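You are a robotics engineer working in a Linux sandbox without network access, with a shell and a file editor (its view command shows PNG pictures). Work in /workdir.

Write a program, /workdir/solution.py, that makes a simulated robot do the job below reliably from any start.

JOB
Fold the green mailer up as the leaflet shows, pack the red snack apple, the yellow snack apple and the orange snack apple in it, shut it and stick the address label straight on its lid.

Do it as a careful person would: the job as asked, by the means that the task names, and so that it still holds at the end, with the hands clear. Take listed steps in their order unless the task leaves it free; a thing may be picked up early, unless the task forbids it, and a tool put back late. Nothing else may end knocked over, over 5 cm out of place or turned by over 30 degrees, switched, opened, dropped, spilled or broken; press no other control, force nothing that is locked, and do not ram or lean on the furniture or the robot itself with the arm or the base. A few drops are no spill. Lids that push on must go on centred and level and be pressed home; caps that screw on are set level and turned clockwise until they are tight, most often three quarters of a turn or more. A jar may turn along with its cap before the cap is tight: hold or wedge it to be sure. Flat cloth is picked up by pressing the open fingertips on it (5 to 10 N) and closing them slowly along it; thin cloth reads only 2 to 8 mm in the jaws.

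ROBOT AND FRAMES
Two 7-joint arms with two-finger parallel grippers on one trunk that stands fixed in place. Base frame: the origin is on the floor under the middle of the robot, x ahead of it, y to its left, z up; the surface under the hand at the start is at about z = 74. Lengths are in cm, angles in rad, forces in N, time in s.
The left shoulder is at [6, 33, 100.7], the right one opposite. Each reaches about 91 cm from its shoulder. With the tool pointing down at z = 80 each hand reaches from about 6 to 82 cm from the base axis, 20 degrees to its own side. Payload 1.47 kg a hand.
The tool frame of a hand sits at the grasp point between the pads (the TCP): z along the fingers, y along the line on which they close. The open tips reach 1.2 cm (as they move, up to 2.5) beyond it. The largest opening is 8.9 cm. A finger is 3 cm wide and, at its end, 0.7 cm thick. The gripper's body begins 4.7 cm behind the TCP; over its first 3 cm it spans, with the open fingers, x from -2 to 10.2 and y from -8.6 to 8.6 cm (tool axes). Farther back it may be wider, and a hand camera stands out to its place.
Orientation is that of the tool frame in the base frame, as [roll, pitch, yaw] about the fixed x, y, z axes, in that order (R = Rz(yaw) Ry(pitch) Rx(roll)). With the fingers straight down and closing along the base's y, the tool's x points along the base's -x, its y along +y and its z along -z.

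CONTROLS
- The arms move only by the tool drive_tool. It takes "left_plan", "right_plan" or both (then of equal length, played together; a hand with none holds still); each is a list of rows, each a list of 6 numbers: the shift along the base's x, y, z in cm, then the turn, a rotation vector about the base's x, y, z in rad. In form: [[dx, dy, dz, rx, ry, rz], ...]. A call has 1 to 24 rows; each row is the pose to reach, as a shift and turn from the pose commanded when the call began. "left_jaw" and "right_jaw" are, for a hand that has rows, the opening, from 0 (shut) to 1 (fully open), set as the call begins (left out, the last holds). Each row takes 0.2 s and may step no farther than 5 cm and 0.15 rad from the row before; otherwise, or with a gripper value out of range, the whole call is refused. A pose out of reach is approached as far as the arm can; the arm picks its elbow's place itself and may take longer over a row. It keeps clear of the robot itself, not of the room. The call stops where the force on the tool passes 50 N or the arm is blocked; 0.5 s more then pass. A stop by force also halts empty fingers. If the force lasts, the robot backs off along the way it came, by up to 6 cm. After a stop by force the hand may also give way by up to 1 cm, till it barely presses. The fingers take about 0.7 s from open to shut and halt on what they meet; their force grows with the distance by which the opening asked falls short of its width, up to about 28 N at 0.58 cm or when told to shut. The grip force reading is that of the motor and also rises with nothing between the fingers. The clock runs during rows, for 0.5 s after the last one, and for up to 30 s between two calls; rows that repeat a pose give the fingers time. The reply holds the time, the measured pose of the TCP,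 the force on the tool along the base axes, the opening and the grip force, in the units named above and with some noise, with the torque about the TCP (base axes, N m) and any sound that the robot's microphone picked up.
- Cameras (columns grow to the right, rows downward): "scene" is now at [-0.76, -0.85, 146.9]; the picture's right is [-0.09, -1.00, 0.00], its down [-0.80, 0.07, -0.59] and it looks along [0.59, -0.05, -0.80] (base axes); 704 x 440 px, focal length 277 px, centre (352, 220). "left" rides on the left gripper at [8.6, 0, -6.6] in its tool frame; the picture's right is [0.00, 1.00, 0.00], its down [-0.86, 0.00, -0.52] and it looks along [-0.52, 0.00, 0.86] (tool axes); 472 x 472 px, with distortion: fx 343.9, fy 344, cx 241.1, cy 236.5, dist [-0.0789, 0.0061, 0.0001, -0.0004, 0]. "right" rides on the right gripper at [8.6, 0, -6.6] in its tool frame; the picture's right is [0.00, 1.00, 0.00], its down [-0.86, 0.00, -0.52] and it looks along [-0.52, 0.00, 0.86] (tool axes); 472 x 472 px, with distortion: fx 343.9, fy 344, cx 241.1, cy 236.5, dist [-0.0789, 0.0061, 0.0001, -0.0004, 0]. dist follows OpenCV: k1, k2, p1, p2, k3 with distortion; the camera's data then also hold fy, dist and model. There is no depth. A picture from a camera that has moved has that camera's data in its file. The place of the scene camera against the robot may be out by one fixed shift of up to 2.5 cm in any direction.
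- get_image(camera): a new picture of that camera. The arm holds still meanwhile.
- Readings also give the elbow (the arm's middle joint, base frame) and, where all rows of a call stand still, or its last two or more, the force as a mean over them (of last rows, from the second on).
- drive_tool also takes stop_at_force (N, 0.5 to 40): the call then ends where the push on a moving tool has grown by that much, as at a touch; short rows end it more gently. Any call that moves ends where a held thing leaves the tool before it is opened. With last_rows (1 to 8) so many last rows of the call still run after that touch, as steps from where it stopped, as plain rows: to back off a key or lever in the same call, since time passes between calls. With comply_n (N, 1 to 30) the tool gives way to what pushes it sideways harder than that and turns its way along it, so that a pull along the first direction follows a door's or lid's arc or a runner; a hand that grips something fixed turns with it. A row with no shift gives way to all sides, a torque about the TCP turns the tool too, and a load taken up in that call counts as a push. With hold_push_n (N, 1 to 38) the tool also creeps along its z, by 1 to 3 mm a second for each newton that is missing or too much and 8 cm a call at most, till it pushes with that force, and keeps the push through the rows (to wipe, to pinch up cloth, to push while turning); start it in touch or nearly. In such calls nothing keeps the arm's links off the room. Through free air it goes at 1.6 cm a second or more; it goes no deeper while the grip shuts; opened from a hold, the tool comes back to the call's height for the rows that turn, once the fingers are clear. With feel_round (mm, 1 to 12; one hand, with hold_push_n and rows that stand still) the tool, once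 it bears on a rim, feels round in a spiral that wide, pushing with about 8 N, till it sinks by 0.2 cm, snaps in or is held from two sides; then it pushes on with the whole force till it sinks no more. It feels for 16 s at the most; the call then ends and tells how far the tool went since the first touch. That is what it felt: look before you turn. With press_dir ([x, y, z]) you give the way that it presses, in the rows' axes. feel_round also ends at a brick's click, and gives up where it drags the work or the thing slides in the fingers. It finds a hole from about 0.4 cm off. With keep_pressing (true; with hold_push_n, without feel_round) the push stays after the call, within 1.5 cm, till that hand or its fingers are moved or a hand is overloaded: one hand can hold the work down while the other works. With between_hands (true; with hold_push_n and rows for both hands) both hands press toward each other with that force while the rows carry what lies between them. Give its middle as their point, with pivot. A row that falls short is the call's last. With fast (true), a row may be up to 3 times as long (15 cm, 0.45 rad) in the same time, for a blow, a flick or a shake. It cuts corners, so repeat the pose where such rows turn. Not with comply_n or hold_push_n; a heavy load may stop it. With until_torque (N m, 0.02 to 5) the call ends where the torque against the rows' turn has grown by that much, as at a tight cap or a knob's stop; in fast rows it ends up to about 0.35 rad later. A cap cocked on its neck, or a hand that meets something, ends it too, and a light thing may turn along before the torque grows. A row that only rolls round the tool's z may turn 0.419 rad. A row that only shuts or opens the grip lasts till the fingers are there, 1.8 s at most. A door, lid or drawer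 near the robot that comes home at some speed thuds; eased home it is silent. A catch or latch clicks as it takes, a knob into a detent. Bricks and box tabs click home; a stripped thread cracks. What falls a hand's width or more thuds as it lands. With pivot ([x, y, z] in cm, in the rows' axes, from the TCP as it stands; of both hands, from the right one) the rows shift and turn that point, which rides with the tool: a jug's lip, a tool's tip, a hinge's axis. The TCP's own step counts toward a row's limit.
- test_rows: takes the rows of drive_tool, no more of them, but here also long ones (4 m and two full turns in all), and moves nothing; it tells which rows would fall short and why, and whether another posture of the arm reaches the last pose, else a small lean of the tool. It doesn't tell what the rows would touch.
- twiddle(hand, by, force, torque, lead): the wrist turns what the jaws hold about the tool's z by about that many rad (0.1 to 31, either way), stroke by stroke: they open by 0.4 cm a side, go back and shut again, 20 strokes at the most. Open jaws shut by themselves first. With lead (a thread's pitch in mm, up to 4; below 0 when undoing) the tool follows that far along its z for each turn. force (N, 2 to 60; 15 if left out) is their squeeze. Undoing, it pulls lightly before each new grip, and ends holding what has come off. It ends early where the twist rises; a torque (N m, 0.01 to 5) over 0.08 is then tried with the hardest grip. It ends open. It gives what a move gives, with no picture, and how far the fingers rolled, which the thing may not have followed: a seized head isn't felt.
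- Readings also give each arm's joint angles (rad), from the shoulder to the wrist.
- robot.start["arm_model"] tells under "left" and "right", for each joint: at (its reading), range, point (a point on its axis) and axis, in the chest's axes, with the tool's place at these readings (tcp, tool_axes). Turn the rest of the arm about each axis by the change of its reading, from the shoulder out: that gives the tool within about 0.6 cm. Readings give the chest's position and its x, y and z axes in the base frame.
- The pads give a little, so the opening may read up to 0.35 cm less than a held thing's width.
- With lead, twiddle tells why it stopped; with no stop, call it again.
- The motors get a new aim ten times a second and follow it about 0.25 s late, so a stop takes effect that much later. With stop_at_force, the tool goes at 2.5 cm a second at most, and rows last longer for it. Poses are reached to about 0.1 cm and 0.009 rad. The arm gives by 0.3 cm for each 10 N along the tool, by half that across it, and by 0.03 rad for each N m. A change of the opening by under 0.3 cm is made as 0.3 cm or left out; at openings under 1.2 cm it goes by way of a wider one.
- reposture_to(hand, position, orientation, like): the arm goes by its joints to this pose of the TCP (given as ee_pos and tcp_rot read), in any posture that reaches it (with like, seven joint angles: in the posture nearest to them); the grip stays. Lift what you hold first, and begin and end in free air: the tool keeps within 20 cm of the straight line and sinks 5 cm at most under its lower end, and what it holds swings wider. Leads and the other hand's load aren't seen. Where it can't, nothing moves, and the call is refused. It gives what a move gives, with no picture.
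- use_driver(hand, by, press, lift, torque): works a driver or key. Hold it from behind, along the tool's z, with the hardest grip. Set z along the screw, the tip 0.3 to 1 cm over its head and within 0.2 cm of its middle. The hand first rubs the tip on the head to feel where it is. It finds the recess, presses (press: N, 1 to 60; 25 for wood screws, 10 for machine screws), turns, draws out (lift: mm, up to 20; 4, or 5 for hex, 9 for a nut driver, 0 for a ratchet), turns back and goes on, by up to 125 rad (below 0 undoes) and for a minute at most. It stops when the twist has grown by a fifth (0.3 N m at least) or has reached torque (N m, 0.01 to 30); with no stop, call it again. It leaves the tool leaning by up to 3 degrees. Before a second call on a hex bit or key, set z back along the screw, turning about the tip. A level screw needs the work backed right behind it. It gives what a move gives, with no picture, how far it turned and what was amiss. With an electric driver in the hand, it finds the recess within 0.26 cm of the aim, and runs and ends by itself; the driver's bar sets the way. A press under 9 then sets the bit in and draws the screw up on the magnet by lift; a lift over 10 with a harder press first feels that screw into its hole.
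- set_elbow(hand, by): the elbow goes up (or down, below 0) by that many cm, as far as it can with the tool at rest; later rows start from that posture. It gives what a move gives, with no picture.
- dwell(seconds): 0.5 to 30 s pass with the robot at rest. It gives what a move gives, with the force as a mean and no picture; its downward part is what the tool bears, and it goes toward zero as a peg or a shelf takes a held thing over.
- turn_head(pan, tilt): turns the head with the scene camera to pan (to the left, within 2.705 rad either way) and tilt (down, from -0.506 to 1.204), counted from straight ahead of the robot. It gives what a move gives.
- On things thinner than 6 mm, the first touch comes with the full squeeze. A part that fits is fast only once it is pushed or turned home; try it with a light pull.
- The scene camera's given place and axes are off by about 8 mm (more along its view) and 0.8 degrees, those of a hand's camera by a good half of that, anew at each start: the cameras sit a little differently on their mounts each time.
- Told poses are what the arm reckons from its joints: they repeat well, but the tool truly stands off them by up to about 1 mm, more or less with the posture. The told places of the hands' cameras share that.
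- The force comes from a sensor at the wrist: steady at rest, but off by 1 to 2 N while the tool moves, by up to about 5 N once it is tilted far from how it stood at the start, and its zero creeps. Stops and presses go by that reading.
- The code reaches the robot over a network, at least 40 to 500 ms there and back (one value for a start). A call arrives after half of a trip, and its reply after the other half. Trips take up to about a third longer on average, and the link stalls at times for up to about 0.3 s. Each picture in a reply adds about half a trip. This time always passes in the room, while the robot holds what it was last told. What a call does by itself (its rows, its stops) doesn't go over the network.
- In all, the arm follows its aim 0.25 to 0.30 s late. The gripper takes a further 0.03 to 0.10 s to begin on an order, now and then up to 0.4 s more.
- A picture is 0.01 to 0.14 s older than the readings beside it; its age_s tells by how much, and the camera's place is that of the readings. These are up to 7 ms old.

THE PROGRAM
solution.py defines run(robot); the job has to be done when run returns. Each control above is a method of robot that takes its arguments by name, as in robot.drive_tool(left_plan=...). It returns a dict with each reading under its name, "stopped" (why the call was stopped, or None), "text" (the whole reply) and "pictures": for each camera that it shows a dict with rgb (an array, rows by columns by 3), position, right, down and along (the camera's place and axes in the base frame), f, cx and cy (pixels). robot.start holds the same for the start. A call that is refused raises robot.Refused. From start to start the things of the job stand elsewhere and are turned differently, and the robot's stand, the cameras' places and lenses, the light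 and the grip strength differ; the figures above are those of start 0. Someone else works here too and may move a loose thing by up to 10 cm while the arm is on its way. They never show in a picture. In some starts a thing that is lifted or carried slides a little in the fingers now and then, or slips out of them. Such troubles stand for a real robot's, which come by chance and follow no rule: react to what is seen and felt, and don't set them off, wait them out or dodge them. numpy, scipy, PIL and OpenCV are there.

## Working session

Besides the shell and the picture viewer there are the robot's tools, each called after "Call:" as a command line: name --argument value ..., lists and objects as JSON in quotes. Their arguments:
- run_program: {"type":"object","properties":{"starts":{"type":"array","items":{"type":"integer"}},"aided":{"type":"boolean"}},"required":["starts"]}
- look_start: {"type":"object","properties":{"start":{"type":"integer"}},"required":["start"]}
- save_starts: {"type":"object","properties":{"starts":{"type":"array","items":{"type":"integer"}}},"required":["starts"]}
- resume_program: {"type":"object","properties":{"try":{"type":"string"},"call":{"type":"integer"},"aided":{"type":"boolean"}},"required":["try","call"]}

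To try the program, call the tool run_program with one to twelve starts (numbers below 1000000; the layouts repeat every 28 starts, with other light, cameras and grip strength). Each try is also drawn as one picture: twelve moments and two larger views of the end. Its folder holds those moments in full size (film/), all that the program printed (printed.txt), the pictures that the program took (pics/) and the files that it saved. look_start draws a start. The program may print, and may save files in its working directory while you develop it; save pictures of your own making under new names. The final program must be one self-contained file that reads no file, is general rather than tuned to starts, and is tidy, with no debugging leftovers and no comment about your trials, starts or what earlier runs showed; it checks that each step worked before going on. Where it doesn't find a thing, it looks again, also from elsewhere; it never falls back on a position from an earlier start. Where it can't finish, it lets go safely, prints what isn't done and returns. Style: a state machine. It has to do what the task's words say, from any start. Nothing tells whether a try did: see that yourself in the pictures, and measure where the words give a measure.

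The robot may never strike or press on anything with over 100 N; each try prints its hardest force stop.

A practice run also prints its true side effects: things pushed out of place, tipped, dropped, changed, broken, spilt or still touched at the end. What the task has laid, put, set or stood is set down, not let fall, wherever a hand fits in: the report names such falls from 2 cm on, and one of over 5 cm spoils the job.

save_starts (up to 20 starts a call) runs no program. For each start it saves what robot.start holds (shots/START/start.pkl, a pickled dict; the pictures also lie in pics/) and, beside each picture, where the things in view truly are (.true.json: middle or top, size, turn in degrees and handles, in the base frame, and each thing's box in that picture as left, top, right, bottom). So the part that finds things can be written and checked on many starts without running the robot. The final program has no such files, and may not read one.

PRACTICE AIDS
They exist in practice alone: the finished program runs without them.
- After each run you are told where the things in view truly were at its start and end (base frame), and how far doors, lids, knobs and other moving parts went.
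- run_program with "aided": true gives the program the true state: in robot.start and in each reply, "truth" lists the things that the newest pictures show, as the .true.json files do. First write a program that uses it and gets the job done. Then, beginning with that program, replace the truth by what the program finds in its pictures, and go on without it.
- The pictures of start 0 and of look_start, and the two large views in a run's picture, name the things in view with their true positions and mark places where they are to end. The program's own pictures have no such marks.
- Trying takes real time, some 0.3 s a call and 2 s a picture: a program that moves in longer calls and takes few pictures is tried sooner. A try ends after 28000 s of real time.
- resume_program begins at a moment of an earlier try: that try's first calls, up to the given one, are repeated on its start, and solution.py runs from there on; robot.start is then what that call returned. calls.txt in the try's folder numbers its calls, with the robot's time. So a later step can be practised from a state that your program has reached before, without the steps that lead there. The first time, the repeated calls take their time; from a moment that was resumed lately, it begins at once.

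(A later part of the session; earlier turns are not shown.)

```bash
cd /workdir; ls; wc -l src/*
```

```text
__pycache__
dev
pics
runs
shots
solution.py
src
src_ctx10a
src_ctx11a
src_ctx11b
src_ctx5
src_ctx6
src_ctx8
src_ctx9a
start0
   420 src/a_core.py
   452 src/b_sight.py
   529 src/c_moves.py
   376 src/d_plan.py
   591 src/e_job.py
  2368 total
```

```bash
cd /workdir; cat src/d_plan.py
```

```text
# ---------------------------------------------------------------- planning
# The shapes are the angles at which the hinges come to rest after each piece of work.

BACK_UP = {'back': 54}
FRONT_UP = {'front': 92, ('front ear', 1): -41, ('front ear', -1): -41}
TUCK_CREASED = {'tuck': 57}
LID_CREASED = {'lid': 28, ('wing', 1): 103}
AJAR = {'lid': 48, 'tuck': 60}
SHUT = {'back': 90, 'lid': 92, 'tuck': 88}
PIVOT = vec(0, 7, 0)
FLAT = MAILER.surface({'x': 0, 'y': 0, 'yaw': 0}) - TABLE * UP
MARGIN = 1.0


def ears_in(side):
    return {('front ear', side): 92, ('back ear', side): 95, 'front': 82}


def flap(side, outer, top, inner):
    return {('outer', side): outer, ('top', side): top, ('inner', side): inner}


def raised(side):
    return flap(side, 50, 52, 7)


def sprung(side):
    return flap(side, 51, 44, 58)


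def latched(side):
    return {**flap(side, 90, 85, 95), 'back': 88, 'front': 88}


def aside(arm):
    """Out of the way of the work and of the head's view."""
    return Pose((37, -38 * arm.side, 115), axes(-UP, X))


def apart(first, second):
    return cKDTree(first).query(second)[0].min()


def viewpoint(arm, room, target, heading, height):
    """A pose from which the hand's camera looks down at a target from about that side, or None."""
    for drop, turn in itertools.product((0, 4, 8), (0, 20, -20, 40, -40)):
        side = vec(cos(heading + turn), sin(heading + turn), 0) * vec(1, -arm.side, 0)
        pose = Pose(target + (height - drop) * (UP + 0.6 * side) - 4.6 * side, axes(-UP, side))
        if room.clearance(hand_points(pose, OPEN)) > 5 and arm.kinematics.follows([pose]):
            return pose
    return None


class Understudy:
    """Stands in for an arm while work is rehearsed, and notes where the hand would go."""

    force = np.zeros(3)

    def __init__(self, arm):
        self.side, self.shoulder, self.kinematics = arm.side, arm.shoulder, arm.kinematics
        self.aim, self.gap, self.ways, self.points = None, 0.0, [], []

    def travel(self, goal, *via, gap=None):
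        self.aim = goal
        self.ways.append([])
        self.move(goal, gap=gap)

    def move(self, *way, gap=None, **options):
        self.grip(gap)
        for pose in way:
            self.points += [hand_points(step, self.gap) for step in self.aim.steps_to(pose, 2, 0.2)]
            self.ways[-1].append(pose)
            self.aim = pose

    def grip(self, gap):
        self.gap = self.gap if gap is None else gap

    def press(self, pose, force):
        self.move(pose)

    def bear(self, force):
        pass

    def raise_elbow(self):
        pass


class Rehearsal:
    """The room and the reach that a piece of work takes, wherever the mailer lies."""

    def __init__(self, work, hand, other, shape):
        self.hand, self.arms, box = hand, [Understudy(hand), Understudy(other)], Frame(0, 0, 0)
        work(*self.arms, box)
        self.mailer = box.local(MAILER.surface(placed(shape, box)))
        points = box.local(np.concatenate([points for arm in self.arms for points in arm.points]))
        self.points = np.r_[self.mailer, np.unique((points * 1.5).round(), axis=0) / 1.5]

    def footprint(self, box):
        return self.points @ box.R.T + box.origin

    def within_reach(self, box, spare):
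        shift = vec(box.x, box.y, 0)
        return all(arm.kinematics.follows([pose.turned(TABLE * UP, box.R) + shift for pose in way], spare)
                   for arm in self.arms for way in arm.ways)


def holding(work, back, hand_over=False):
    """The work of one hand, together with the other one's hold on the lid, which it may take over afterward."""
    def both(hand, holder, box):
        for arm in (holder, hand) if hand_over else (holder,):
            poise_at_lid(arm, box, back, 0)
            grip_lid(arm, box, back, 0)
        work(hand, holder, box)
    return both


def back_wall_work(hand, helper, blank):
    poise_at_tuck(hand, helper, blank)
    get_under_tuck(hand, helper, blank, 4.8)
    sweep_back_wall(hand, helper, blank)


def front_wall_work(hand, helper, blank):
    pin_base(helper, blank, 2.5)
    raise_front_wall(hand, blank)
    poise_at_front_wall(hand, blank)
    fold_front_wall(hand, helper, blank, 26)
    holder = hand if hand.side < 0 else helper
    poise_at_lid(holder, blank, BACK_UP['back'], 0)
    grip_lid(holder, blank, BACK_UP['back'], 0)


def ear_work(hand, holder, box):
    fold_ears(hand, box, BACK_UP['back'])


def flap_work(hand, holder, box):
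    nudge_front_wall(hand, box, 86)
    raise_side(hand, holder, box, box, 60, 0)


def latch_work(hand, holder, box):
    latch_side(hand, box, False)


def side_work(hand, holder, box):
    flap_work(hand, holder, box)
    latch_work(hand, holder, box)


def packing_work(hand, holder, box):
    for slot in SLOTS:
        hand.travel(over_slot(box, slot), gap=OPEN)
        hand.move(slot_pose(box, slot))


def closing_work(hand, other, box):
    fold_wing(hand, box)
    grip_wing(hand, box)
    fold_wing(other, box)
    fold_tuck(other, box)
    crease_lid(hand, box)
    square_wing(other, box)
    shut_lid(hand, other, box, backstop(other, box))


def sticking_work(hand, helper, box, pinch):
    hover_label(hand, label_spot(box), pinch)
    lay_label(hand, helper, label_spot(box), pinch, HANGING)
    smooth_label(helper, label_spot(box))


def label_work(pinch):
    def work(hand, other, box):
        closing_work(hand, other, box)
        for turn in (-3, 3):
            sticking_work(other, hand, Frame(box.x, box.y, box.yaw + turn), pinch)
    return work


class Plan:
    """Where the mailer is to lie for each stage, so that the arms reach it and touch nothing else."""

    def __init__(self, bot, room):
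        self.bot, self.room, self.stations, self.hands, self.zones = bot, room, {}, {}, {'slide': None}
        self.lay_out('slide', None)

    def lay_out(self, stage, box):
        """Plans the stages from this one on, for a mailer that lies there now."""
        left, right = self.bot.arms
        self.done = list(itertools.takewhile(lambda name: name != stage, self.zones))
        self.last, self.shape = box, {}
        self.add('back wall', self.edge_places(), (back_wall_work, right, 0), (back_wall_work, left, 6))
        self.shape.update(BACK_UP)
        self.add('front wall', self.edge_places(), (front_wall_work, left, 0), (front_wall_work, right, 3))
        self.shape.update(FRONT_UP)
        for hand in (right, left):
            self.add(f'{hand.name} ears', self.work_places(hand), (holding(ear_work, 54, hand is right), hand, 0))
            self.shape.update(ears_in(hand.side))
        for hand in (left, right):
            self.add(f'{hand.name} flap', self.work_places(hand), (holding(side_work, self.shape['back']), hand, 0),
                     (holding(flap_work, self.shape['back']), hand, 12))
            self.shape.update(raised(hand.side), back=88)
            self.add(f'{hand.name} latch', self.work_places(hand), (holding(latch_work, 88, hand is left), hand, 0))
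            self.shape.update(latched(hand.side))
        self.add('pack', self.work_places(right), (holding(packing_work, 88), right, 0))
        self.add('close', self.work_places(None, -100), *[
            (holding(label_work(pinch), 88), right, 4 * rank) for rank, pinch in enumerate(self.pinches()[:3])])

    def edge_places(self):
        """Places with the front wall beyond the table's edge, each with how ill it suits."""
        return [(Frame(self.room.edge(y) + inset, y, -90), 0.3 * abs(y) + 2 * abs(inset - 8))
                for y in range(-34, 9, 2) for inset in (8, 7, 6, 5)]

    def work_places(self, hand, best_yaw=-90):
        middle = -4.5 + 4.5 * hand.side if hand else -5
        nearest = self.room.edge(0) + 7.5
        return [(Frame(x, y, yaw), 0.6 * abs(x - 48) + 0.2 * abs(y - middle) + 0.4 * abs(yaw - best_yaw))
                for x in sorted({max(x, nearest) for x in (39, 42, 45, 48, 51, 54)})
                for y in range(-40, 11, 2) for yaw in (-90, -100, -80, -110, -70)]

    def add(self, stage, places, *ways):
        """Picks the best place, and the best of the ways to do a stage: its work, its hand and a handicap."""
        if stage in self.done:
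            return
        choices = []
        for work, hand, handicap in ways:
            rehearsal = Rehearsal(work, hand, self.bot.other(hand), self.shape)
            for box, cost in places:
                room = self.room.clearance(rehearsal.footprint(box))
                if room >= MARGIN:
                    shift = 0 if self.last is None or box.near(self.last, 0.1, 0.1) else 3
                    choices += [(handicap + cost + shift + 2 * max(0, 2.5 - room) + strain, rehearsal, box, spare)
                                for strain, spare in ((0, 0.13), (5, 0.05))]
        for _, rehearsal, box, spare in sorted(choices, key=lambda choice: choice[0]):
            way = [frame.point(0, 0, 0) + rehearsal.mailer @ frame.R.T for frame in blend(self.last or box, box)]
            if self.room.clearance(np.concatenate(way)) >= MARGIN / 2 and rehearsal.within_reach(box, spare):
                self.stations[stage], self.hands[stage], self.last = box, rehearsal.hand, box
                self.zones[stage] = low_part(np.concatenate([rehearsal.footprint(box), *way]))
                return
        raise Trouble(f'there is no room for the {stage}')

    def pinches(self, box=None):
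        """The ways to pinch the label that the left arm reaches at the feeder and over the box, the easiest first."""
        def strain(pinch):
            hand, helper = Understudy(self.bot.left), Understudy(self.bot.right)
            poise_at_label(hand, self.room.feeder, pinch)
            peel_label(hand, self.room.feeder, pinch)
            if box:
                sticking_work(hand, helper, box, pinch)
            return leading(not all(hand.kinematics.follows(way, spare) for way in hand.ways)
                           for spare in (0.15, 0.09, 0.03))

        strains = {pinch: strain(pinch) for pinch in PINCHES}
        if min(strains.values()) == 3:
            raise Trouble('the label is out of reach')
        return sorted((pinch for pinch in PINCHES if strains[pinch] < 3), key=strains.get)

    def slide(self, blank):
        """Finds strokes that bring the flat blank to the table's edge."""
        enough = min(MARGIN, self.room.clearance(swept([blank])) - 0.3)
        for way in self.ways_to_edge(blank, enough):
            if self.room.clearance(swept(way)) >= enough and (strokes := self.strokes_along(way)):
                hands = [hand_points(in_notch(finger, frame, 1), 0)
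                         for fingers, frames in strokes for finger in fingers for frame in frames]
                self.zones['slide'] = low_part(np.concatenate([swept(way), *hands]))
                return strokes
        raise Trouble('there is no room to turn the blank')

    def ways_to_edge(self, blank, enough):
        """Straight ways, ways with a turn in a free place, and at last winding ones."""
        goal, edge = self.stations['back wall'], self.room.edge(0)
        turn = signed(goal.yaw - blank.yaw)
        ends = [Frame(goal.x, goal.y, blank.yaw + way) for way in (turn, turn - math.copysign(360, turn))
                if abs(way) < 250]
        places = list(itertools.product(np.arange(edge + 8, edge + 33, 3), range(-30, 13, 3)))
        yield from sorted([blend(blank, end) for end in ends] + [
            blend(blank, around(*place, blank.yaw), around(*place, end.yaw), end)
            for end in ends for place in places], key=len)
        for turn, end in itertools.product((3, 1.5, 4.5, 2), ends):
            yield from self.winding_way(blank, end, enough, vec(0.84, 0.84, turn))

    def winding_way(self, blank, end, enough, step):
        """Searches step by step, in x, y and yaw, for a way out of a tight spot."""
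        first, last = (vec(*frame.point(*PIVOT)[:2], frame.yaw) for frame in (blank, end))
        queue, seen = [(0, 0, (0, 0, 0), [])], set()
        while queue and len(seen) < 20000:
            _, cost, cell, way = heapq.heappop(queue)
            way = way + [around(*(first + step * cell))]
            if (room := self.room.clearance(swept(way[-1:]))) < enough:
                continue
            if np.abs((last - first) / step - cell).max() < 1:
                yield way + [end]
                return
            for move in itertools.product((-1, 0, 1), repeat=3):
                if (ahead := tuple(np.add(cell, move))) not in seen:
                    seen.add(ahead)
                    spent = cost + norm(move) + 0.5 * max(0, 3 - room)
                    heapq.heappush(queue, (spent + 2 * norm((last - first) / step - ahead), spent, ahead, way))

    def strokes_along(self, way):
        """Splits a way into stretches, each with a pair of fingers that can steer the blank along it."""
        strokes = []
        while len(way) > 1:
            lasts = functools.cache(functools.partial(self.steers, way))
            pairs = [[Finger(arm, *notch, camera * notch[1]) for arm, notch, camera in zip(arms, cage, cameras)]
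                     for cage in CAGES for arms in itertools.permutations(self.bot.arms)
                     for cameras in itertools.product((1, -1), repeat=2)]
            count, fingers = 0, None
            for pair in pairs:
                if count < len(way) and min(map(lasts, pair)) > count:
                    clear = leading(hands_apart(pair, frame) for frame in way[:min(map(lasts, pair))])
                    count, fingers = max((count, fingers), (clear, pair), key=lambda choice: choice[0])
            if count < min(4, len(way)):
                return None
            strokes.append((fingers, way[:count]))
            way = way[count - 1:]
        return strokes

    def steers(self, way, finger):
        """For how many frames of a way a finger can stay in its notch. Once off the table, it has to stay off."""
        inside = np.array([in_notch(finger, frame).p[0] for frame in way]) - self.room.edge(0)
        least = np.minimum.accumulate(inside)
        clear = leading(min(self.room.clearance(hand_points(in_notch(finger, frame, out), 0)) for out in (0, 1))
                        >= MARGIN / 2 for frame in way[:leading((least > -0.5) | (inside < least + 0.3))])
        return clear and finger.arm.kinematics.passes([in_notch(finger, frame, 0.8, 8) for frame in way[:clear]])

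    def free_stages(self, apple, stage):
        """For how many stages from this one on an apple is out of the way."""
        stages = list(self.zones)
        return leading(self.zones[name].query(apple)[0] > APPLE + 1.5 for name in stages[stages.index(stage):])

    def parking_places(self, apple, others, stage):
        """Free places on the table, first those that are near and stay out of the way the longest."""
        places, shoulder = [], self.bot.right.shoulder[:2]
        for x, y in itertools.product(np.arange(5, 50, 2), np.arange(5, 110, 2)):
            place = vec(self.room.edge(apple[1]) + x, self.room.right + y)
            reach, stages = norm(place - shoulder), self.free_stages(place, stage)
            if (stages and 28 < reach < 70 and all(norm(place - other) > 8 for other in others)
                    and self.room.clearance(vec(*place, TABLE + APPLE)[None]) > 6):
                crowded = max(0, 7 - min(x, y)) + max(0, reach - 60) + max(0, 7 - self.zones[stage].query(place)[0])
                places.append((norm(place - apple) + 4 * crowded - 30 * stages, place))
        return [place for _, place in sorted(places, key=lambda choice: choice[0])]


def low_part(points):
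    """What would meet an apple on the table, seen from above."""
    return cKDTree(points[points[:, 2] < TABLE + 2 * APPLE + 1.5, :2])


def swept(way):
    return np.concatenate([FLAT @ frame.R.T + frame.origin for frame in way])


def around(x, y, yaw):
    """The blank's frame with the middle of the sheet at a point."""
    return Frame(*Frame(x, y, yaw).point(*-PIVOT)[:2], yaw)


def blend(*frames):
    """Small steps through these frames, turning about the middle of the sheet."""
    way = [frames[0]]
    for start, end in zip(frames, frames[1:]):
        first, last = (vec(*frame.point(*PIVOT)[:2], frame.yaw) for frame in (start, end))
        count = math.ceil(max(norm((last - first)[:2]) / 1.2, abs(last[2] - first[2]) / 3) - 1e-6)
        way += [around(*step) for step in np.linspace(first, last, count + 1)[1:]]
    return way


def hands_apart(fingers, blank):
    """Whether the hands, and the arms seen from above, keep clear of each other."""
    poses = [in_notch(finger, blank) for finger in fingers]
    arms = [np.linspace(finger.arm.shoulder, pose.p, 15)[:, :2] for finger, pose in zip(fingers, poses)]
    return apart(*arms) > 17 and apart(*(hand_points(pose, 0) for pose in poses)) > 8
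```

```bash
cd /workdir; cat src/c_moves.py
```

```text
# ---------------------------------------------------------------- the moves
# They are written for the right hand in the mailer's frame, and mirrored for the left.

FRONT_HINGE, BACK_HINGE, LID_HINGE = vec(0, -5.9, 0.15), vec(0, 5.9, 0.15), vec(0, 5.9, 7.03)
WALL, LID = 6.88, 11.49


def ray(degrees, end=1):
    """The direction of the back wall, or of the front wall (end -1), raised by that angle."""
    return vec(0, end * cos(degrees), sin(degrees))


def lid_axes(opening):
    """The directions along the lid from its hinge and out of its top."""
    return ray(opening, -1), ray(opening + 90, -1)


def lookout(hand, box):
    """Beside the box and above it, with the camera on it."""
    hand.travel(box.side(hand.side).tip((18, -3, 17), -UP, X), gap=0)


def look_inside(hand, box):
    hand.travel(box.side(hand.side).tip((3, -4.5, 17), -UP, X), gap=0)


# The flat blank slides between two shut fingers set into opposite notches of its outline.

NOTCHES = {'wing': (vec(12.9, 13.2), vec(2.4, 0.6)),
           'tuck': (vec(10.3, 25.05), vec(1.3, 1.0)),
           'flap': (vec(17.1, -6.75), vec(1.3, -1.3))}
CAGES = [(('wing', 1), ('wing', -1)), (('tuck', 1), ('flap', -1)), (('tuck', -1), ('flap', 1))]
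Finger = collections.namedtuple('Finger', 'arm notch side camera')


def in_notch(finger, blank, out=0.0, height=0.0):
    """A finger's pose at its notch. An arm that is folded up presses less, as it digs in when it slides."""
    F, (seat, way_out) = blank.side(finger.side), NOTCHES[finger.notch]
    away = (F.point(*seat, 0) - finger.arm.shoulder)[:2]
    height = max(height, np.interp(norm(away), (36, 50), (-0.2, -0.4)))
    lean = np.clip((norm(away) - 68) / 0.42, 0, 14) * (finger.notch == 'wing') * (unit(away) @ F.R[:2, 1] > 0.7)
    return F.tip((*(seat + out * way_out), height + 0.05 + 0.7 * sin(lean)), (0, sin(lean), -cos(lean)),
                 finger.camera * X)


def together(bot, fingers, way, step=3.0, **options):
    """Moves both fingers through a list of (blank, out, height)."""
    return bot.play({finger.arm: finger.arm.line(*[in_notch(finger, *place) for place in way], step=step)
                     for finger in fingers}, **options)


def poise_at_notches(bot, fingers, blank):
    bot.travel({finger.arm: finger.arm.free_route(in_notch(finger, blank, 0.8, 9), gap=0) for finger in fingers}, 0)


def steer_blank(bot, fingers, way):
    together(bot, fingers, [(way[0], 0.8, 2)])
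    if together(bot, fingers, [(way[0], 0.8, 0.15)], step=0.4, stop_at_force=8):
        raise Trouble('a finger met something beside the blank')
    together(bot, fingers, [(way[0], 0.7, -0.4), (way[0], 0, -0.4)], step=0.4)
    together(bot, fingers, [(frame, 0, -0.4) for frame in way[1:]], step=5)
    together(bot, fingers, [(way[-1], 0.2, -0.1), (way[-1], 0.8, 0.1)], step=0.7)
    together(bot, fingers, [(way[-1], 0.8, 9)])


# The back wall: tipping the blank over the table's edge lifts its far end for a finger to get under.

def under_tuck(F, angle, gap, x=6.0, radius=22.0):
    tilt, lean = np.interp(angle, (6, 30, 80, 120), (25, 0, 0, -30)), np.interp(angle, (20, 85), (-15, 25))
    along, normal = ray(min(angle, 100)), ray(min(angle, 100) + 90)
    fingers = (-X * cos(lean) - along * sin(lean)) * cos(tilt) - normal * sin(tilt)
    point = BACK_HINGE + x * X + (radius + (x - 6) * sin(lean)) * ray(angle) - 0.15 * normal
    return F.tip(point, fingers, along, gap, -normal)


def poise_at_tuck(hand, helper, blank):
    F = blank.side(hand.side)
    hand.travel(under_tuck(F, 6, OPEN, 14) + 12 * UP, gap=OPEN)
    helper.travel(F.tip((-7, -13.3, 8), -UP, -Y), gap=0)


def get_under_tuck(hand, helper, blank, overhang):
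    F = blank.side(hand.side)
    hand.move(under_tuck(F, 6, OPEN, 14))
    helper.move(F.tip((-7, -13.3, 0.6), -UP, -Y))
    helper.move(F.tip((-7, -13.3, 0.3 - (overhang - 0.8) * sin(15.5)), -UP, -Y), step=0.3)
    hand.move(under_tuck(F, 6, OPEN))
    helper.move(F.tip((-7, -13.3, 1.5), -UP, -Y), step=0.5)
    helper.move(F.tip((-7, -13.3, 4), -UP, -Y))


def sweep_back_wall(hand, helper, blank):
    F = blank.side(hand.side)
    pin = F.touch((-8, -3, 0.3), UP, (0, 0.6, -0.79), -Y)
    helper.travel(pin + 3 * UP)
    helper.press(pin, 17)
    hand.move(*[under_tuck(F, angle, OPEN) for angle in range(10, 41, 5)])
    hand.move(*[under_tuck(F, angle, 5) for angle in range(45, 130, 4)], gap=5)
    hand.move(*[under_tuck(F, angle, 5) for angle in range(124, 60, -7)], under_tuck(F, 58, 5, 13, 25),
              under_tuck(F, 62, 5, 20, 25))
    helper.move(pin + 3 * UP, pin + F.along(-4, 0, 10))


# The front wall overhangs the table's edge. It is folded nearly flat, as it springs back by half.

def pin_base(helper, blank, y):
    F = blank.side(helper.side)
    pin = F.touch((0, y, 0.3), UP, (-0.8, 0, -1), X)
    if helper.aim and norm(helper.aim.p - pin.p) < 5:
        helper.move(helper.aim + 1.5 * UP)
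    else:
        helper.travel(pin + 9 * UP, F.point(16, 2, 20), gap=0)
    helper.press(pin, 19)


def on_front_wall(angle):
    return FRONT_HINGE + 3.2 * X + 5.4 * ray(angle, -1) + 0.15 * ray(angle - 90, -1)


def raise_front_wall(hand, blank):
    F, fingers = blank.side(hand.side), vec(0, sin(18), -cos(18))

    def ramp(*point):
        return F.tip(vec(*point) - 1.5 * axes(fingers, Y)[:, 0], fingers, Y)

    hand.travel(ramp(3.2, -13.5, 9), gap=0)
    hand.raise_elbow()
    hand.move(ramp(3.2, -13.5, -3), ramp(3.2, -12.55, -3))
    hand.move(ramp(3.2, -11.4, 0.6), ramp(3.2, -10, 3), *[ramp(*on_front_wall(angle)) for angle in range(55, 110, 6)],
              step=0.7)
    hand.move(*[ramp(*on_front_wall(angle)) for angle in (95, 75, 55)], ramp(3.2, -12.5, 6.5), step=1.5)


def over_front_wall(F, angle):
    return F.touch(on_front_wall(angle) - 0.7 * Y, UP, (-0.55, 0, -1), X)


def poise_at_front_wall(hand, blank):
    hand.travel(over_front_wall(blank.side(hand.side), 50) + blank.along(0, -3.5, 4), gap=0)


def fold_front_wall(hand, helper, blank, force):
    F = blank.side(hand.side)
    over, idle = functools.partial(over_front_wall, F), hand.force[2]
    hand.move(over(50) + F.along(0, -3, 0), *[over(angle) for angle in (*range(50, 171, 5), 173)], step=1)
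    hand.bear(idle + force)
    hand.move(*[over(angle) for angle in range(166, 59, -10)], over(55) + F.along(0, -1, 6), step=1.5)
    helper.move(helper.aim + 3 * UP, helper.aim + F.along(-6, -2, 12), helper.aim + F.along(-16, -5, 16))


# From now on one hand holds the mailer by a corner of its lid while the other works.

def lid_grip(hand, box, back, lid):
    along = ray(back + lid)
    return box.side(hand.side).tip(BACK_HINGE + WALL * ray(back) + 7 * X + 9.9 * along,
                                   -X * sin(72) - along * cos(72), along)


def poise_at_lid(hand, box, back, lid):
    hand.travel(lid_grip(hand, box, back, lid).back(11) + 2 * UP, gap=7)


def grip_lid(hand, box, back, lid):
    grip = lid_grip(hand, box, back, lid)
    hand.move(grip.back(7), grip)
    hand.grip(0)


def leave_lid(hand):
    hand.grip(4)
    hand.move(hand.aim.back(9), hand.aim.back(13) + 3 * UP)


def stand_back_wall(holder, box, back, lid):
    """Brings the back wall upright, presses the base down and keeps the lid out of the side flap's way."""
    idle = holder.force[2]
    holder.move(*[lid_grip(holder, box, back + share * (89 - back), lid + share * (8 - lid))
                  for share in np.linspace(0, 1, 7)[1:]], step=1.5)
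    holder.bear(idle + 10)
    hinge = box.point(*(BACK_HINGE + WALL * ray(89)))
    holder.move(holder.aim.turned(hinge, rot(box.along(1, 0, 0), -6)), turn=0.04)


def low(F, *point):
    """The shut fingers reaching in from the side."""
    return F.tip(point, (-sin(53), 0.12, -cos(53)), -Y)


def on_flap(F, hinge, along, outward, fingers, off):
    """The side of the shut fingertips against the outer face of a panel."""
    R = axes(fingers, -Y)
    half = 1.5 * abs(R[:, 0] @ outward) + 0.7 * abs(R[:, 1] @ outward)
    return F.tip(hinge + along + (0.15 + half + off) * outward, fingers, -Y)


def on_ear(F, end, wall, ear, off=0.0):
    normal = ray(wall + 90, end)
    rise = np.interp(ear, (0, 45), (3.2, 3.8)) if end > 0 else 2.0
    skew = 0.0 if end > 0 else np.interp(ear, (40, 130), (0, -0.15))
    return on_flap(F, vec(10, 5.9 * end, 0.15) + rise * ray(wall, end), 3.8 * (X * cos(ear) + normal * sin(ear)),
                   X * sin(ear) - normal * cos(ear), vec(-sin(53), skew, -cos(53)), off)


def flatten(hand, pose_at, squeeze):
    """Folds an ear or a wing flat against its panel, so that it springs back to a right angle."""
    hand.move(*[pose_at(angle) for angle in (*range(0, 166, 15), 177)], step=1.4)
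    hand.move(pose_at(180, -squeeze), step=0.4, stop_at_force=5)
    hand.move(*[pose_at(angle) for angle in (165, 140, 115, 90, 70)])


def fold_ears(hand, box, back):
    F = box.side(hand.side)
    hand.travel(low(F, 17, -13, 12), gap=0)
    hand.move(low(F, 13, -12.8, 2.2), low(F, 13.2, -9, 2.2))
    flatten(hand, functools.partial(on_ear, F, -1, 90), 0.6)
    hand.move(low(F, 18, -1, 6), low(F, 18.5, 11.5, 4.5), low(F, 13.6, 11.2, 1.4))
    flatten(hand, functools.partial(on_ear, F, 1, back), 0.3)
    hand.move(low(F, 19, 2, 8), low(F, 20, -2, 14))


def nudge_front_wall(hand, box, angle):
    F = box.side(hand.side)
    hand.travel(low(F, 14, -11, 12), gap=0)
    hand.move(low(F, 7, -10.5, 5.5))
    hand.move(low(F, 7, -7.55 - 5.35 * sin(90 - angle), 5.5), step=0.6)
    hand.move(low(F, 7, -10.5, 5.5), low(F, 15, -11, 14))


def raise_side(hand, holder, box, station, back, lid):
    """Gets under the side flap while the holder lifts the box, and curls it over the ears."""
    F, grip = box.side(hand.side), lid_grip(holder, station, back, lid)
    hand.travel(low(F, 26.5, 0, 11), gap=0)
    holder.move(grip + 4.3 * UP, step=1.5)
    hand.move(low(F, 26.5, 0, 1), low(F, 23.6, 0, 1))
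    if holder.move(grip, step=0.5, stop_at_force=9):
        holder.grip(1.5)
        holder.move(grip)
        holder.grip(0)
    stand_back_wall(holder, station, back, lid)
    arc = [(10.75 + radius * cos(angle), 0.15 + radius * sin(angle)) for radius, angle in (
        (12.9, 15), (12.8, 27), (12.4, 38), (12, 50), (12, 62), (12, 74), (12, 83), (12, 88.5))]
    hand.move(*[low(F, x, -1, z) for x, z in arc + [(10, 12.2), (8.3, 11.6), (6.5, 9.9), (5.7, 8.3)]], step=1.4)
    hand.move(low(F, 5.7, -1, 6.3), step=1, stop_at_force=15)
    hand.move(low(F, 6.5, -1.5, 11), low(F, 11, -1.5, 15), low(F, 18, -1.5, 17))


def latch_side(hand, box, sprung_back):
    """Rolls the side flap down inside the box with one finger and squeezes the double wall home.
    A flap that has sprung back lies like a roof over the ears; then the outer finger leads and sets it upright."""
    F = box.side(hand.side)

    def straddle(x, z, gap, tilt=0):
        return F.tip((x, tilt / 12 - 1, z), (-sin(tilt), 0, -cos(tilt)), (-sin(1.6 * tilt), -cos(1.6 * tilt), 0),
                     gap, -X)

    if sprung_back:
        hand.travel(straddle(11, 16, 7.5, 18), gap=7.5)
        hand.move(straddle(10.2, 10.5, 7.5, 18))
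        strokes = [(7.5, [straddle(x, z, 7.5, 18) for x, z in ((9.85, 7.4), (8, 7.3), (6, 6.7))]),
                   (5.8, [straddle(5.8, 6.4, 5.8, 9), straddle(5.5, 5.3, 5.8)])]
    else:
        hand.travel(straddle(18, 17, 6.5), gap=6.5)
        hand.move(straddle(16, 10.5, 6.5), straddle(12, 9.8, 6.5))
        strokes = [(6.5, [straddle(x, z, 6.5) for x, z in ((9.2, 9.4), (7.2, 8.2), (6.1, 6.4), (6, 5.3))])]
    strokes += [(gap, [straddle(10.7 - gap, z, gap)]) for gap, z in ((5.5, 4.4), (4.7, 3.4), (4.0, 2.2), (3.8, 0.9))]
    for gap, poses in strokes:
        if hand.move(*poses, gap=gap, step=0.7, stop_at_force=20):
            hand.move(hand.aim + 10 * UP, gap=6.5)
            raise Trouble('the side flap does not roll in')
    for gap in (3.0, 2.3, 1.6):
        hand.move(straddle(10.6 - gap, 0.95, gap), gap=gap)
    hand.move(straddle(10, 1.0, 0), gap=0)
    hand.move(straddle(10, 0.65, 0), step=0.2)
    hand.grip(4)
    hand.move(hand.aim + 10 * UP, hand.aim + F.along(8, -3, 16))


def seat_side(hand, box):
    """Presses on top of the double wall, so that its tabs go into their slots."""
    F = box.side(hand.side)
    hand.travel(F.tip((9.4, -1, 11), -UP, -Y), gap=0)
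    hand.move(F.tip((9.4, -1, 8), -UP, -Y))
    hand.move(F.tip((9.4, -1, 6.4), -UP, -Y), step=0.2, stop_at_force=14)
    hand.move(F.tip((9.4, -1, 10), -UP, -Y), F.tip((16, -2, 16), -UP, -Y))


# The apples.

SLOTS = [(-4.4, 2.0, 0.0), (3.8, 2.0, 0.0), (-0.3, -1.9, 0.6)]


def around_apple(centre, R, off=0.0):
    return Pose(centre + R[:, 2] * (0.9 - tip_reach(2 * APPLE)) + off * R[:, 0], R)


def apple_grips(arm, apple, tool, off=0.0, leans=(0, 10, 20, 30)):
    """Poses round an apple on the table, with the tool's tilt kept as far as may be."""
    centre = vec(*apple, TABLE + APPLE)
    away = centre - arm.shoulder
    twist = math.degrees(math.atan2(-away[1], -away[0]) - math.atan2(tool[1, 0], tool[0, 0]))
    for lean, heading in itertools.product(leans, (*range(60, 301, 30), 30, 330)):
        yield around_apple(centre, rot(np.cross(away, UP), lean) @ rot(UP, twist - arm.side * heading) @ tool, off)


def take_apple(hand, grip):
    hand.move(grip.back(6))
    if hand.move(grip, step=0.5, stop_at_force=7):
        raise Trouble('a finger came down on the apple')
    hand.grip(0)
    hand.move(grip + 1.5 * UP, grip + 11 * UP)


def set_apple_down(hand, put, start, play):
    """Lowers the apple till it stands, and opens the jaws by that much play."""
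    hand.move(put.back(start))
    hand.move(put.back(1), put + -0.3 * UP, step=0.4, stop_at_force=4)
    if hand.pose.p[2] > put.p[2] + 2:
        hand.move(put.back(9))
        raise Trouble('something is under the apple')
    hand.grip(min(OPEN, hand.gap + play))
    hand.move(put.back(7.5))


def slot_pose(box, slot):
    x, y, off = slot
    R = axes(box.along(0.05 * x, 0.17 if y > 0 else 0.06, -1), box.along(0, -1, 0))
    return around_apple(box.point(x, y, APPLE + 0.3), R, off)


def over_slot(box, slot):
    return Pose(box.point(slot[0], -5, 14), slot_pose(box, slot).R)


# The lid: its wings, its tuck flap and its own hinge are creased first.

def on_wing(F, angle, off=0.0):
    fingers = vec(-sin(60), np.interp(angle, (40, 130), (0, 0.15)), -cos(60))
    along = np.interp(angle, (0, 90, 180), (4.8, 4.0, 4.8)) * vec(cos(angle), -sin(angle), 0)
    return on_flap(F, LID_HINGE + vec(9.2, 0, 5.8), along, vec(sin(angle), cos(angle), 0), fingers, off)


def fold_wing(hand, box):
    F = box.side(hand.side)
    hand.travel(on_wing(F, 0, 2) + F.along(6, 0, 3), gap=0)
    hand.move(on_wing(F, 0, 2), on_wing(F, 0, 0.5))
    flatten(hand, functools.partial(on_wing, F), 0.3)
    hand.move(on_wing(F, 70) + F.along(5, 0, 2))


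def wing_grip(F, opening, x=6.2, gap=0.6, behind=0.0):
    along, normal = lid_axes(opening)
    return F.tip(LID_HINGE + x * X + 8 * along + (0.15 + behind) * normal, -X * sin(80) - along * cos(80), -along,
                 gap, normal)


def grip_wing(hand, box):
    """Pinches the folded wing flat against the upright lid."""
    F = box.side(hand.side)
    hand.travel(wing_grip(F, 90, 15, 5.4, 0.8) + 2 * UP, gap=5.4)
    hand.move(wing_grip(F, 90, 11, 5.4, 0.8), wing_grip(F, 90, 6.2, 5.4, 0.8), step=1.3)
    for gap in (4.2, 3.0, 1.8):
        hand.move(wing_grip(F, 90, 6.2, gap, 0.3), gap=gap)
    hand.move(wing_grip(F, 90), gap=0)


def fold_tuck(hand, box):
    F = box.side(hand.side)

    def on_tuck(angle, off=0.0):
        along, normal = lid_axes(90 - angle)
        point = LID_HINGE + vec(3.5, 0, LID) + np.interp(angle, (0, 60), (5.0, 4.6)) * along + (0.15 + off) * normal
        return F.touch(point, normal, (-sin(45), -0.1, -cos(45)), Y)

    hand.travel(on_tuck(0, 2) + F.along(3, 0, 5), F.point(17, 3, 27))
    hand.move(on_tuck(0, 2), on_tuck(0, 0.5))
    hand.move(*[on_tuck(angle) for angle in (*range(0, 91, 15), 103, 115)], step=1.4)
    hand.move(*[on_tuck(angle) for angle in (90, 65, 40)], on_tuck(40) + F.along(12, 0, 4))


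def crease_lid(hand, box):
    F = box.side(hand.side)
    hand.move(*[wing_grip(F, opening) for opening in (*range(80, 29, -10), 40, 50, 60)], step=1.2)
    for gap in (1.8, 3.0, 4.0):
        hand.move(wing_grip(F, 60, 6.2, gap, 0.4), gap=gap)
    hand.move(wing_grip(F, 60, 14, 4.0, 0.4), wing_grip(F, 60, 18, 4.0, 0.4) + 5 * UP, step=2)


def square_wing(hand, box):
    """The pinched wing stays bent inward. The other hand reaches under the lid and eases it out again."""
    def at(x):
        return box.side(-hand.side).tip((x, -2.4, 11.2), (0, sin(46), -cos(46)), -Y)

    hand.travel(at(5).back(10), gap=0)
    hand.move(at(5.5))
    hand.move(at(7.4), step=0.5)
    hand.move(at(5.5), at(5).back(10), at(-6).back(10))


def backstop(helper, box, lean=0.35):
    """The helper's way to the box's back. With less lean it reaches farther."""
    F = box.side(helper.side)
    touch = F.touch((1, 6.15, 5.4), Y, (-0.8, -lean, -0.5), Y)
    return [touch + F.along(*off) for off in ((5, 2.5, 9), (0, 2, 0), (0, 0, 0))]


def shut_lid(hand, helper, box, backing):
    """One finger bears on the lid and the other steers the tuck flap in, while the helper backs the box."""
    F, gap = box.side(hand.side), 7.0

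    def on_tuck(opening, tuck, radius):
        along, normal = lid_axes(opening - tuck)
        return LID_HINGE + LID * lid_axes(opening)[0] + radius * along + 0.15 * normal

    def cap(opening, tuck, sink=0.0):
        far, near = [(on_tuck(opening, tuck, radius) + gap * Y - LID_HINGE) @ lid_axes(opening)[1] - 0.15
                     for radius in (5.6, 4.6)]
        radius = min(4.6, 5.6 + far / (near - far)) if tuck > 80 else 4.6
        return F.tip(on_tuck(opening, tuck, radius) + X - sink * UP, -UP, X, gap, -Y)

    def thumb(opening, sink):
        return F.tip(LID_HINGE + X + 4.6 * lid_axes(opening)[0] + (0.17 - sink) * UP, -UP, X, 8.5, Y)

    helper.travel(backing[0], gap=0)
    helper.move(*backing[1:])
    hand.travel(cap(62, 50) + 5 * UP, F.point(16, -2, 24), gap=gap)
    hand.move(cap(62, 50), cap(55, 62), cap(47, 70), cap(42, 82), cap(41, 94), cap(41, 105), cap(38, 114, 0.1),
              step=1.2)
    hand.move(cap(32, 113, 0.3), cap(25, 109, 0.5), cap(19, 105, 0.6), step=0.7)
    hand.move(thumb(17, 0.5), gap=8.5, step=0.3)
    hand.move(thumb(9, 0.5), thumb(2, 0.5), step=0.3)
    hand.move(hand.aim + 2.5 * UP, F.tip((1, -3.8, 10.5), -UP, X, 8.5, Y))
    hand.move(F.tip((1, -3.8, 6.3), -UP, X, 8.5, Y), step=0.3, stop_at_force=8)
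    hand.move(hand.aim + 4 * UP, hand.aim + F.along(6, 0, 10))
    helper.move(backing[1], backing[0], backing[0] + F.along(-7, -3, 3))


# The label is peeled off by a front corner and rolled onto the lid from its far edge.

LID_TOP = 7.2
HANGING = {'x': 0, 'y': 0, 'yaw': 0, 'droop': -19, 'sag': -11, 'curl': -3}
Pinch = collections.namedtuple('Pinch', 'heading camera')
PINCHES = [Pinch(55, 1), Pinch(65, 1), Pinch(45, 1), Pinch(55, -1), Pinch(45, -1), Pinch(35, 1)]


def label_grip(label, pinch, bend=30):
    along = ray(-bend)
    point = vec(-2.7, -1.7, FEEDER_TOP) - (1.3 + 1.5 * sin(pinch.heading)) * along
    return label.tip(point, X * sin(pinch.heading) + along * cos(pinch.heading),
                     pinch.camera * (X * cos(pinch.heading) - along * sin(pinch.heading)))


def eased(hand, pose):
    """A pose in free air, shifted a little so that the arm is less stretched or less folded up."""
    away = (pose.back(28).p - hand.shoulder) * vec(1, 1, 0)
    return pose + unit(away) * np.interp(norm(away), (20, 60), (4, -3))


def poise_at_label(hand, label, pinch):
    hand.travel(eased(hand, label_grip(label, pinch) + label.along(-2, -6, 8)), gap=4.4)


def peel_label(hand, label, pinch):
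    grip = label_grip(label, pinch)
    hand.move(grip + label.along(-1.5, -3.5, 2.5), grip + label.along(0, -3, 1.2))
    hand.move(grip, step=1)
    hand.grip(0)
    if all(hand.move(grip + label.along(1.5, 1, 2.5), step=0.35, stop_at_force=20) for _ in range(3)):
        raise Trouble('the label does not come off')
    hand.move(grip + label.along(1.5, 0.5, 6), eased(hand, grip + label.along(2, 0, 13)))


def label_spot(box):
    return Frame(*box.point(1.8, 0.15, 0)[:2], box.yaw)


def rolled_out(spot, pinch, held, share):
    """The hand's pose with the label's far corner in its place: the label hangs at share 0 and lies at share 1."""
    def far_corner(state):
        R, shift = LABEL.frames(state)[-1]
        return Pose(R @ vec(5, 5, 0) + shift, R)

    up = far_corner(held).R.T @ ray(100)
    tilt = rot(np.cross(up, UP), (1 - share) * math.degrees(math.acos(up[2])))
    shape = {**held, **{hinge: (1 - share) * held[hinge] for hinge in ('droop', 'sag', 'curl')}}
    shape['droop'] += 36 * share
    shape['sag'] += 8 * share
    return label_grip(Frame(0, 0, 0), pinch, 0).carried(
        far_corner(shape), Pose(spot.point(5, 5, LID_TOP - 0.2 + 0.4 * share), spot.R @ tilt))


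def hover_label(hand, spot, pinch):
    hover = rolled_out(spot, pinch, HANGING, 0) + spot.along(-1, -1.5, 3.2)
    hand.travel(hover + 6 * UP)
    hand.move(hover)


def on_label(spot, x, y, height, lean=0):
    return spot.tip((x, y, LID_TOP + height), (-sin(lean), 0, -cos(lean)), X)


def dab(hand, spot, x, y):
    hand.move(on_label(spot, x, y, 0.7), step=2)
    hand.move(on_label(spot, x, y, -1), step=0.25, stop_at_force=3)
    hand.move(hand.aim + 0.9 * UP)


def lay_label(hand, helper, spot, pinch, held):
    """Rolls the label on. The helper holds it down while the fingers, which stick to it, draw off."""
    way = [rolled_out(spot, pinch, held, share) for share in np.linspace(0, 1, 9)]
    hand.move(way[0] + 2.5 * UP, *3 * [way[0] + 1.2 * UP], step=1)
    hand.move(*way, step=0.4, turn=0.04)
    helper.travel(on_label(spot, 3.3, 3.3, 5), gap=0)
    for x, y in ((3.3, 3.3), (0.3, 3.3), (3.3, 0.3)):
        dab(helper, spot, x, y)
    helper.move(on_label(spot, 1.9, 1.2, 1.2, 8))
    helper.press(on_label(spot, 1.9, 1.2, 0.2, 8), 7)
    hand.grip(1.6)
    hand.move(hand.aim + spot.along(-2, -2.5, 1.2), step=0.8)
    hand.move(hand.aim + spot.along(-10, -3, 12))
    helper.move(helper.aim + 3 * UP, helper.aim + spot.along(6, 0, 9))


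def smooth_label(hand, spot):
    hand.travel(on_label(spot, 3.3, 3.3, 2.5), gap=0)
    for x, y in ((1, 1), (0, 1), (-1, 1), (-1, 0), (0, 0), (1, 0), (1, -1), (0, -1), (-1, -1)):
        dab(hand, spot, 3.3 * x, 3.3 * y)
    hand.move(hand.aim + 3 * UP, hand.aim + spot.along(10, 0, 14))
```

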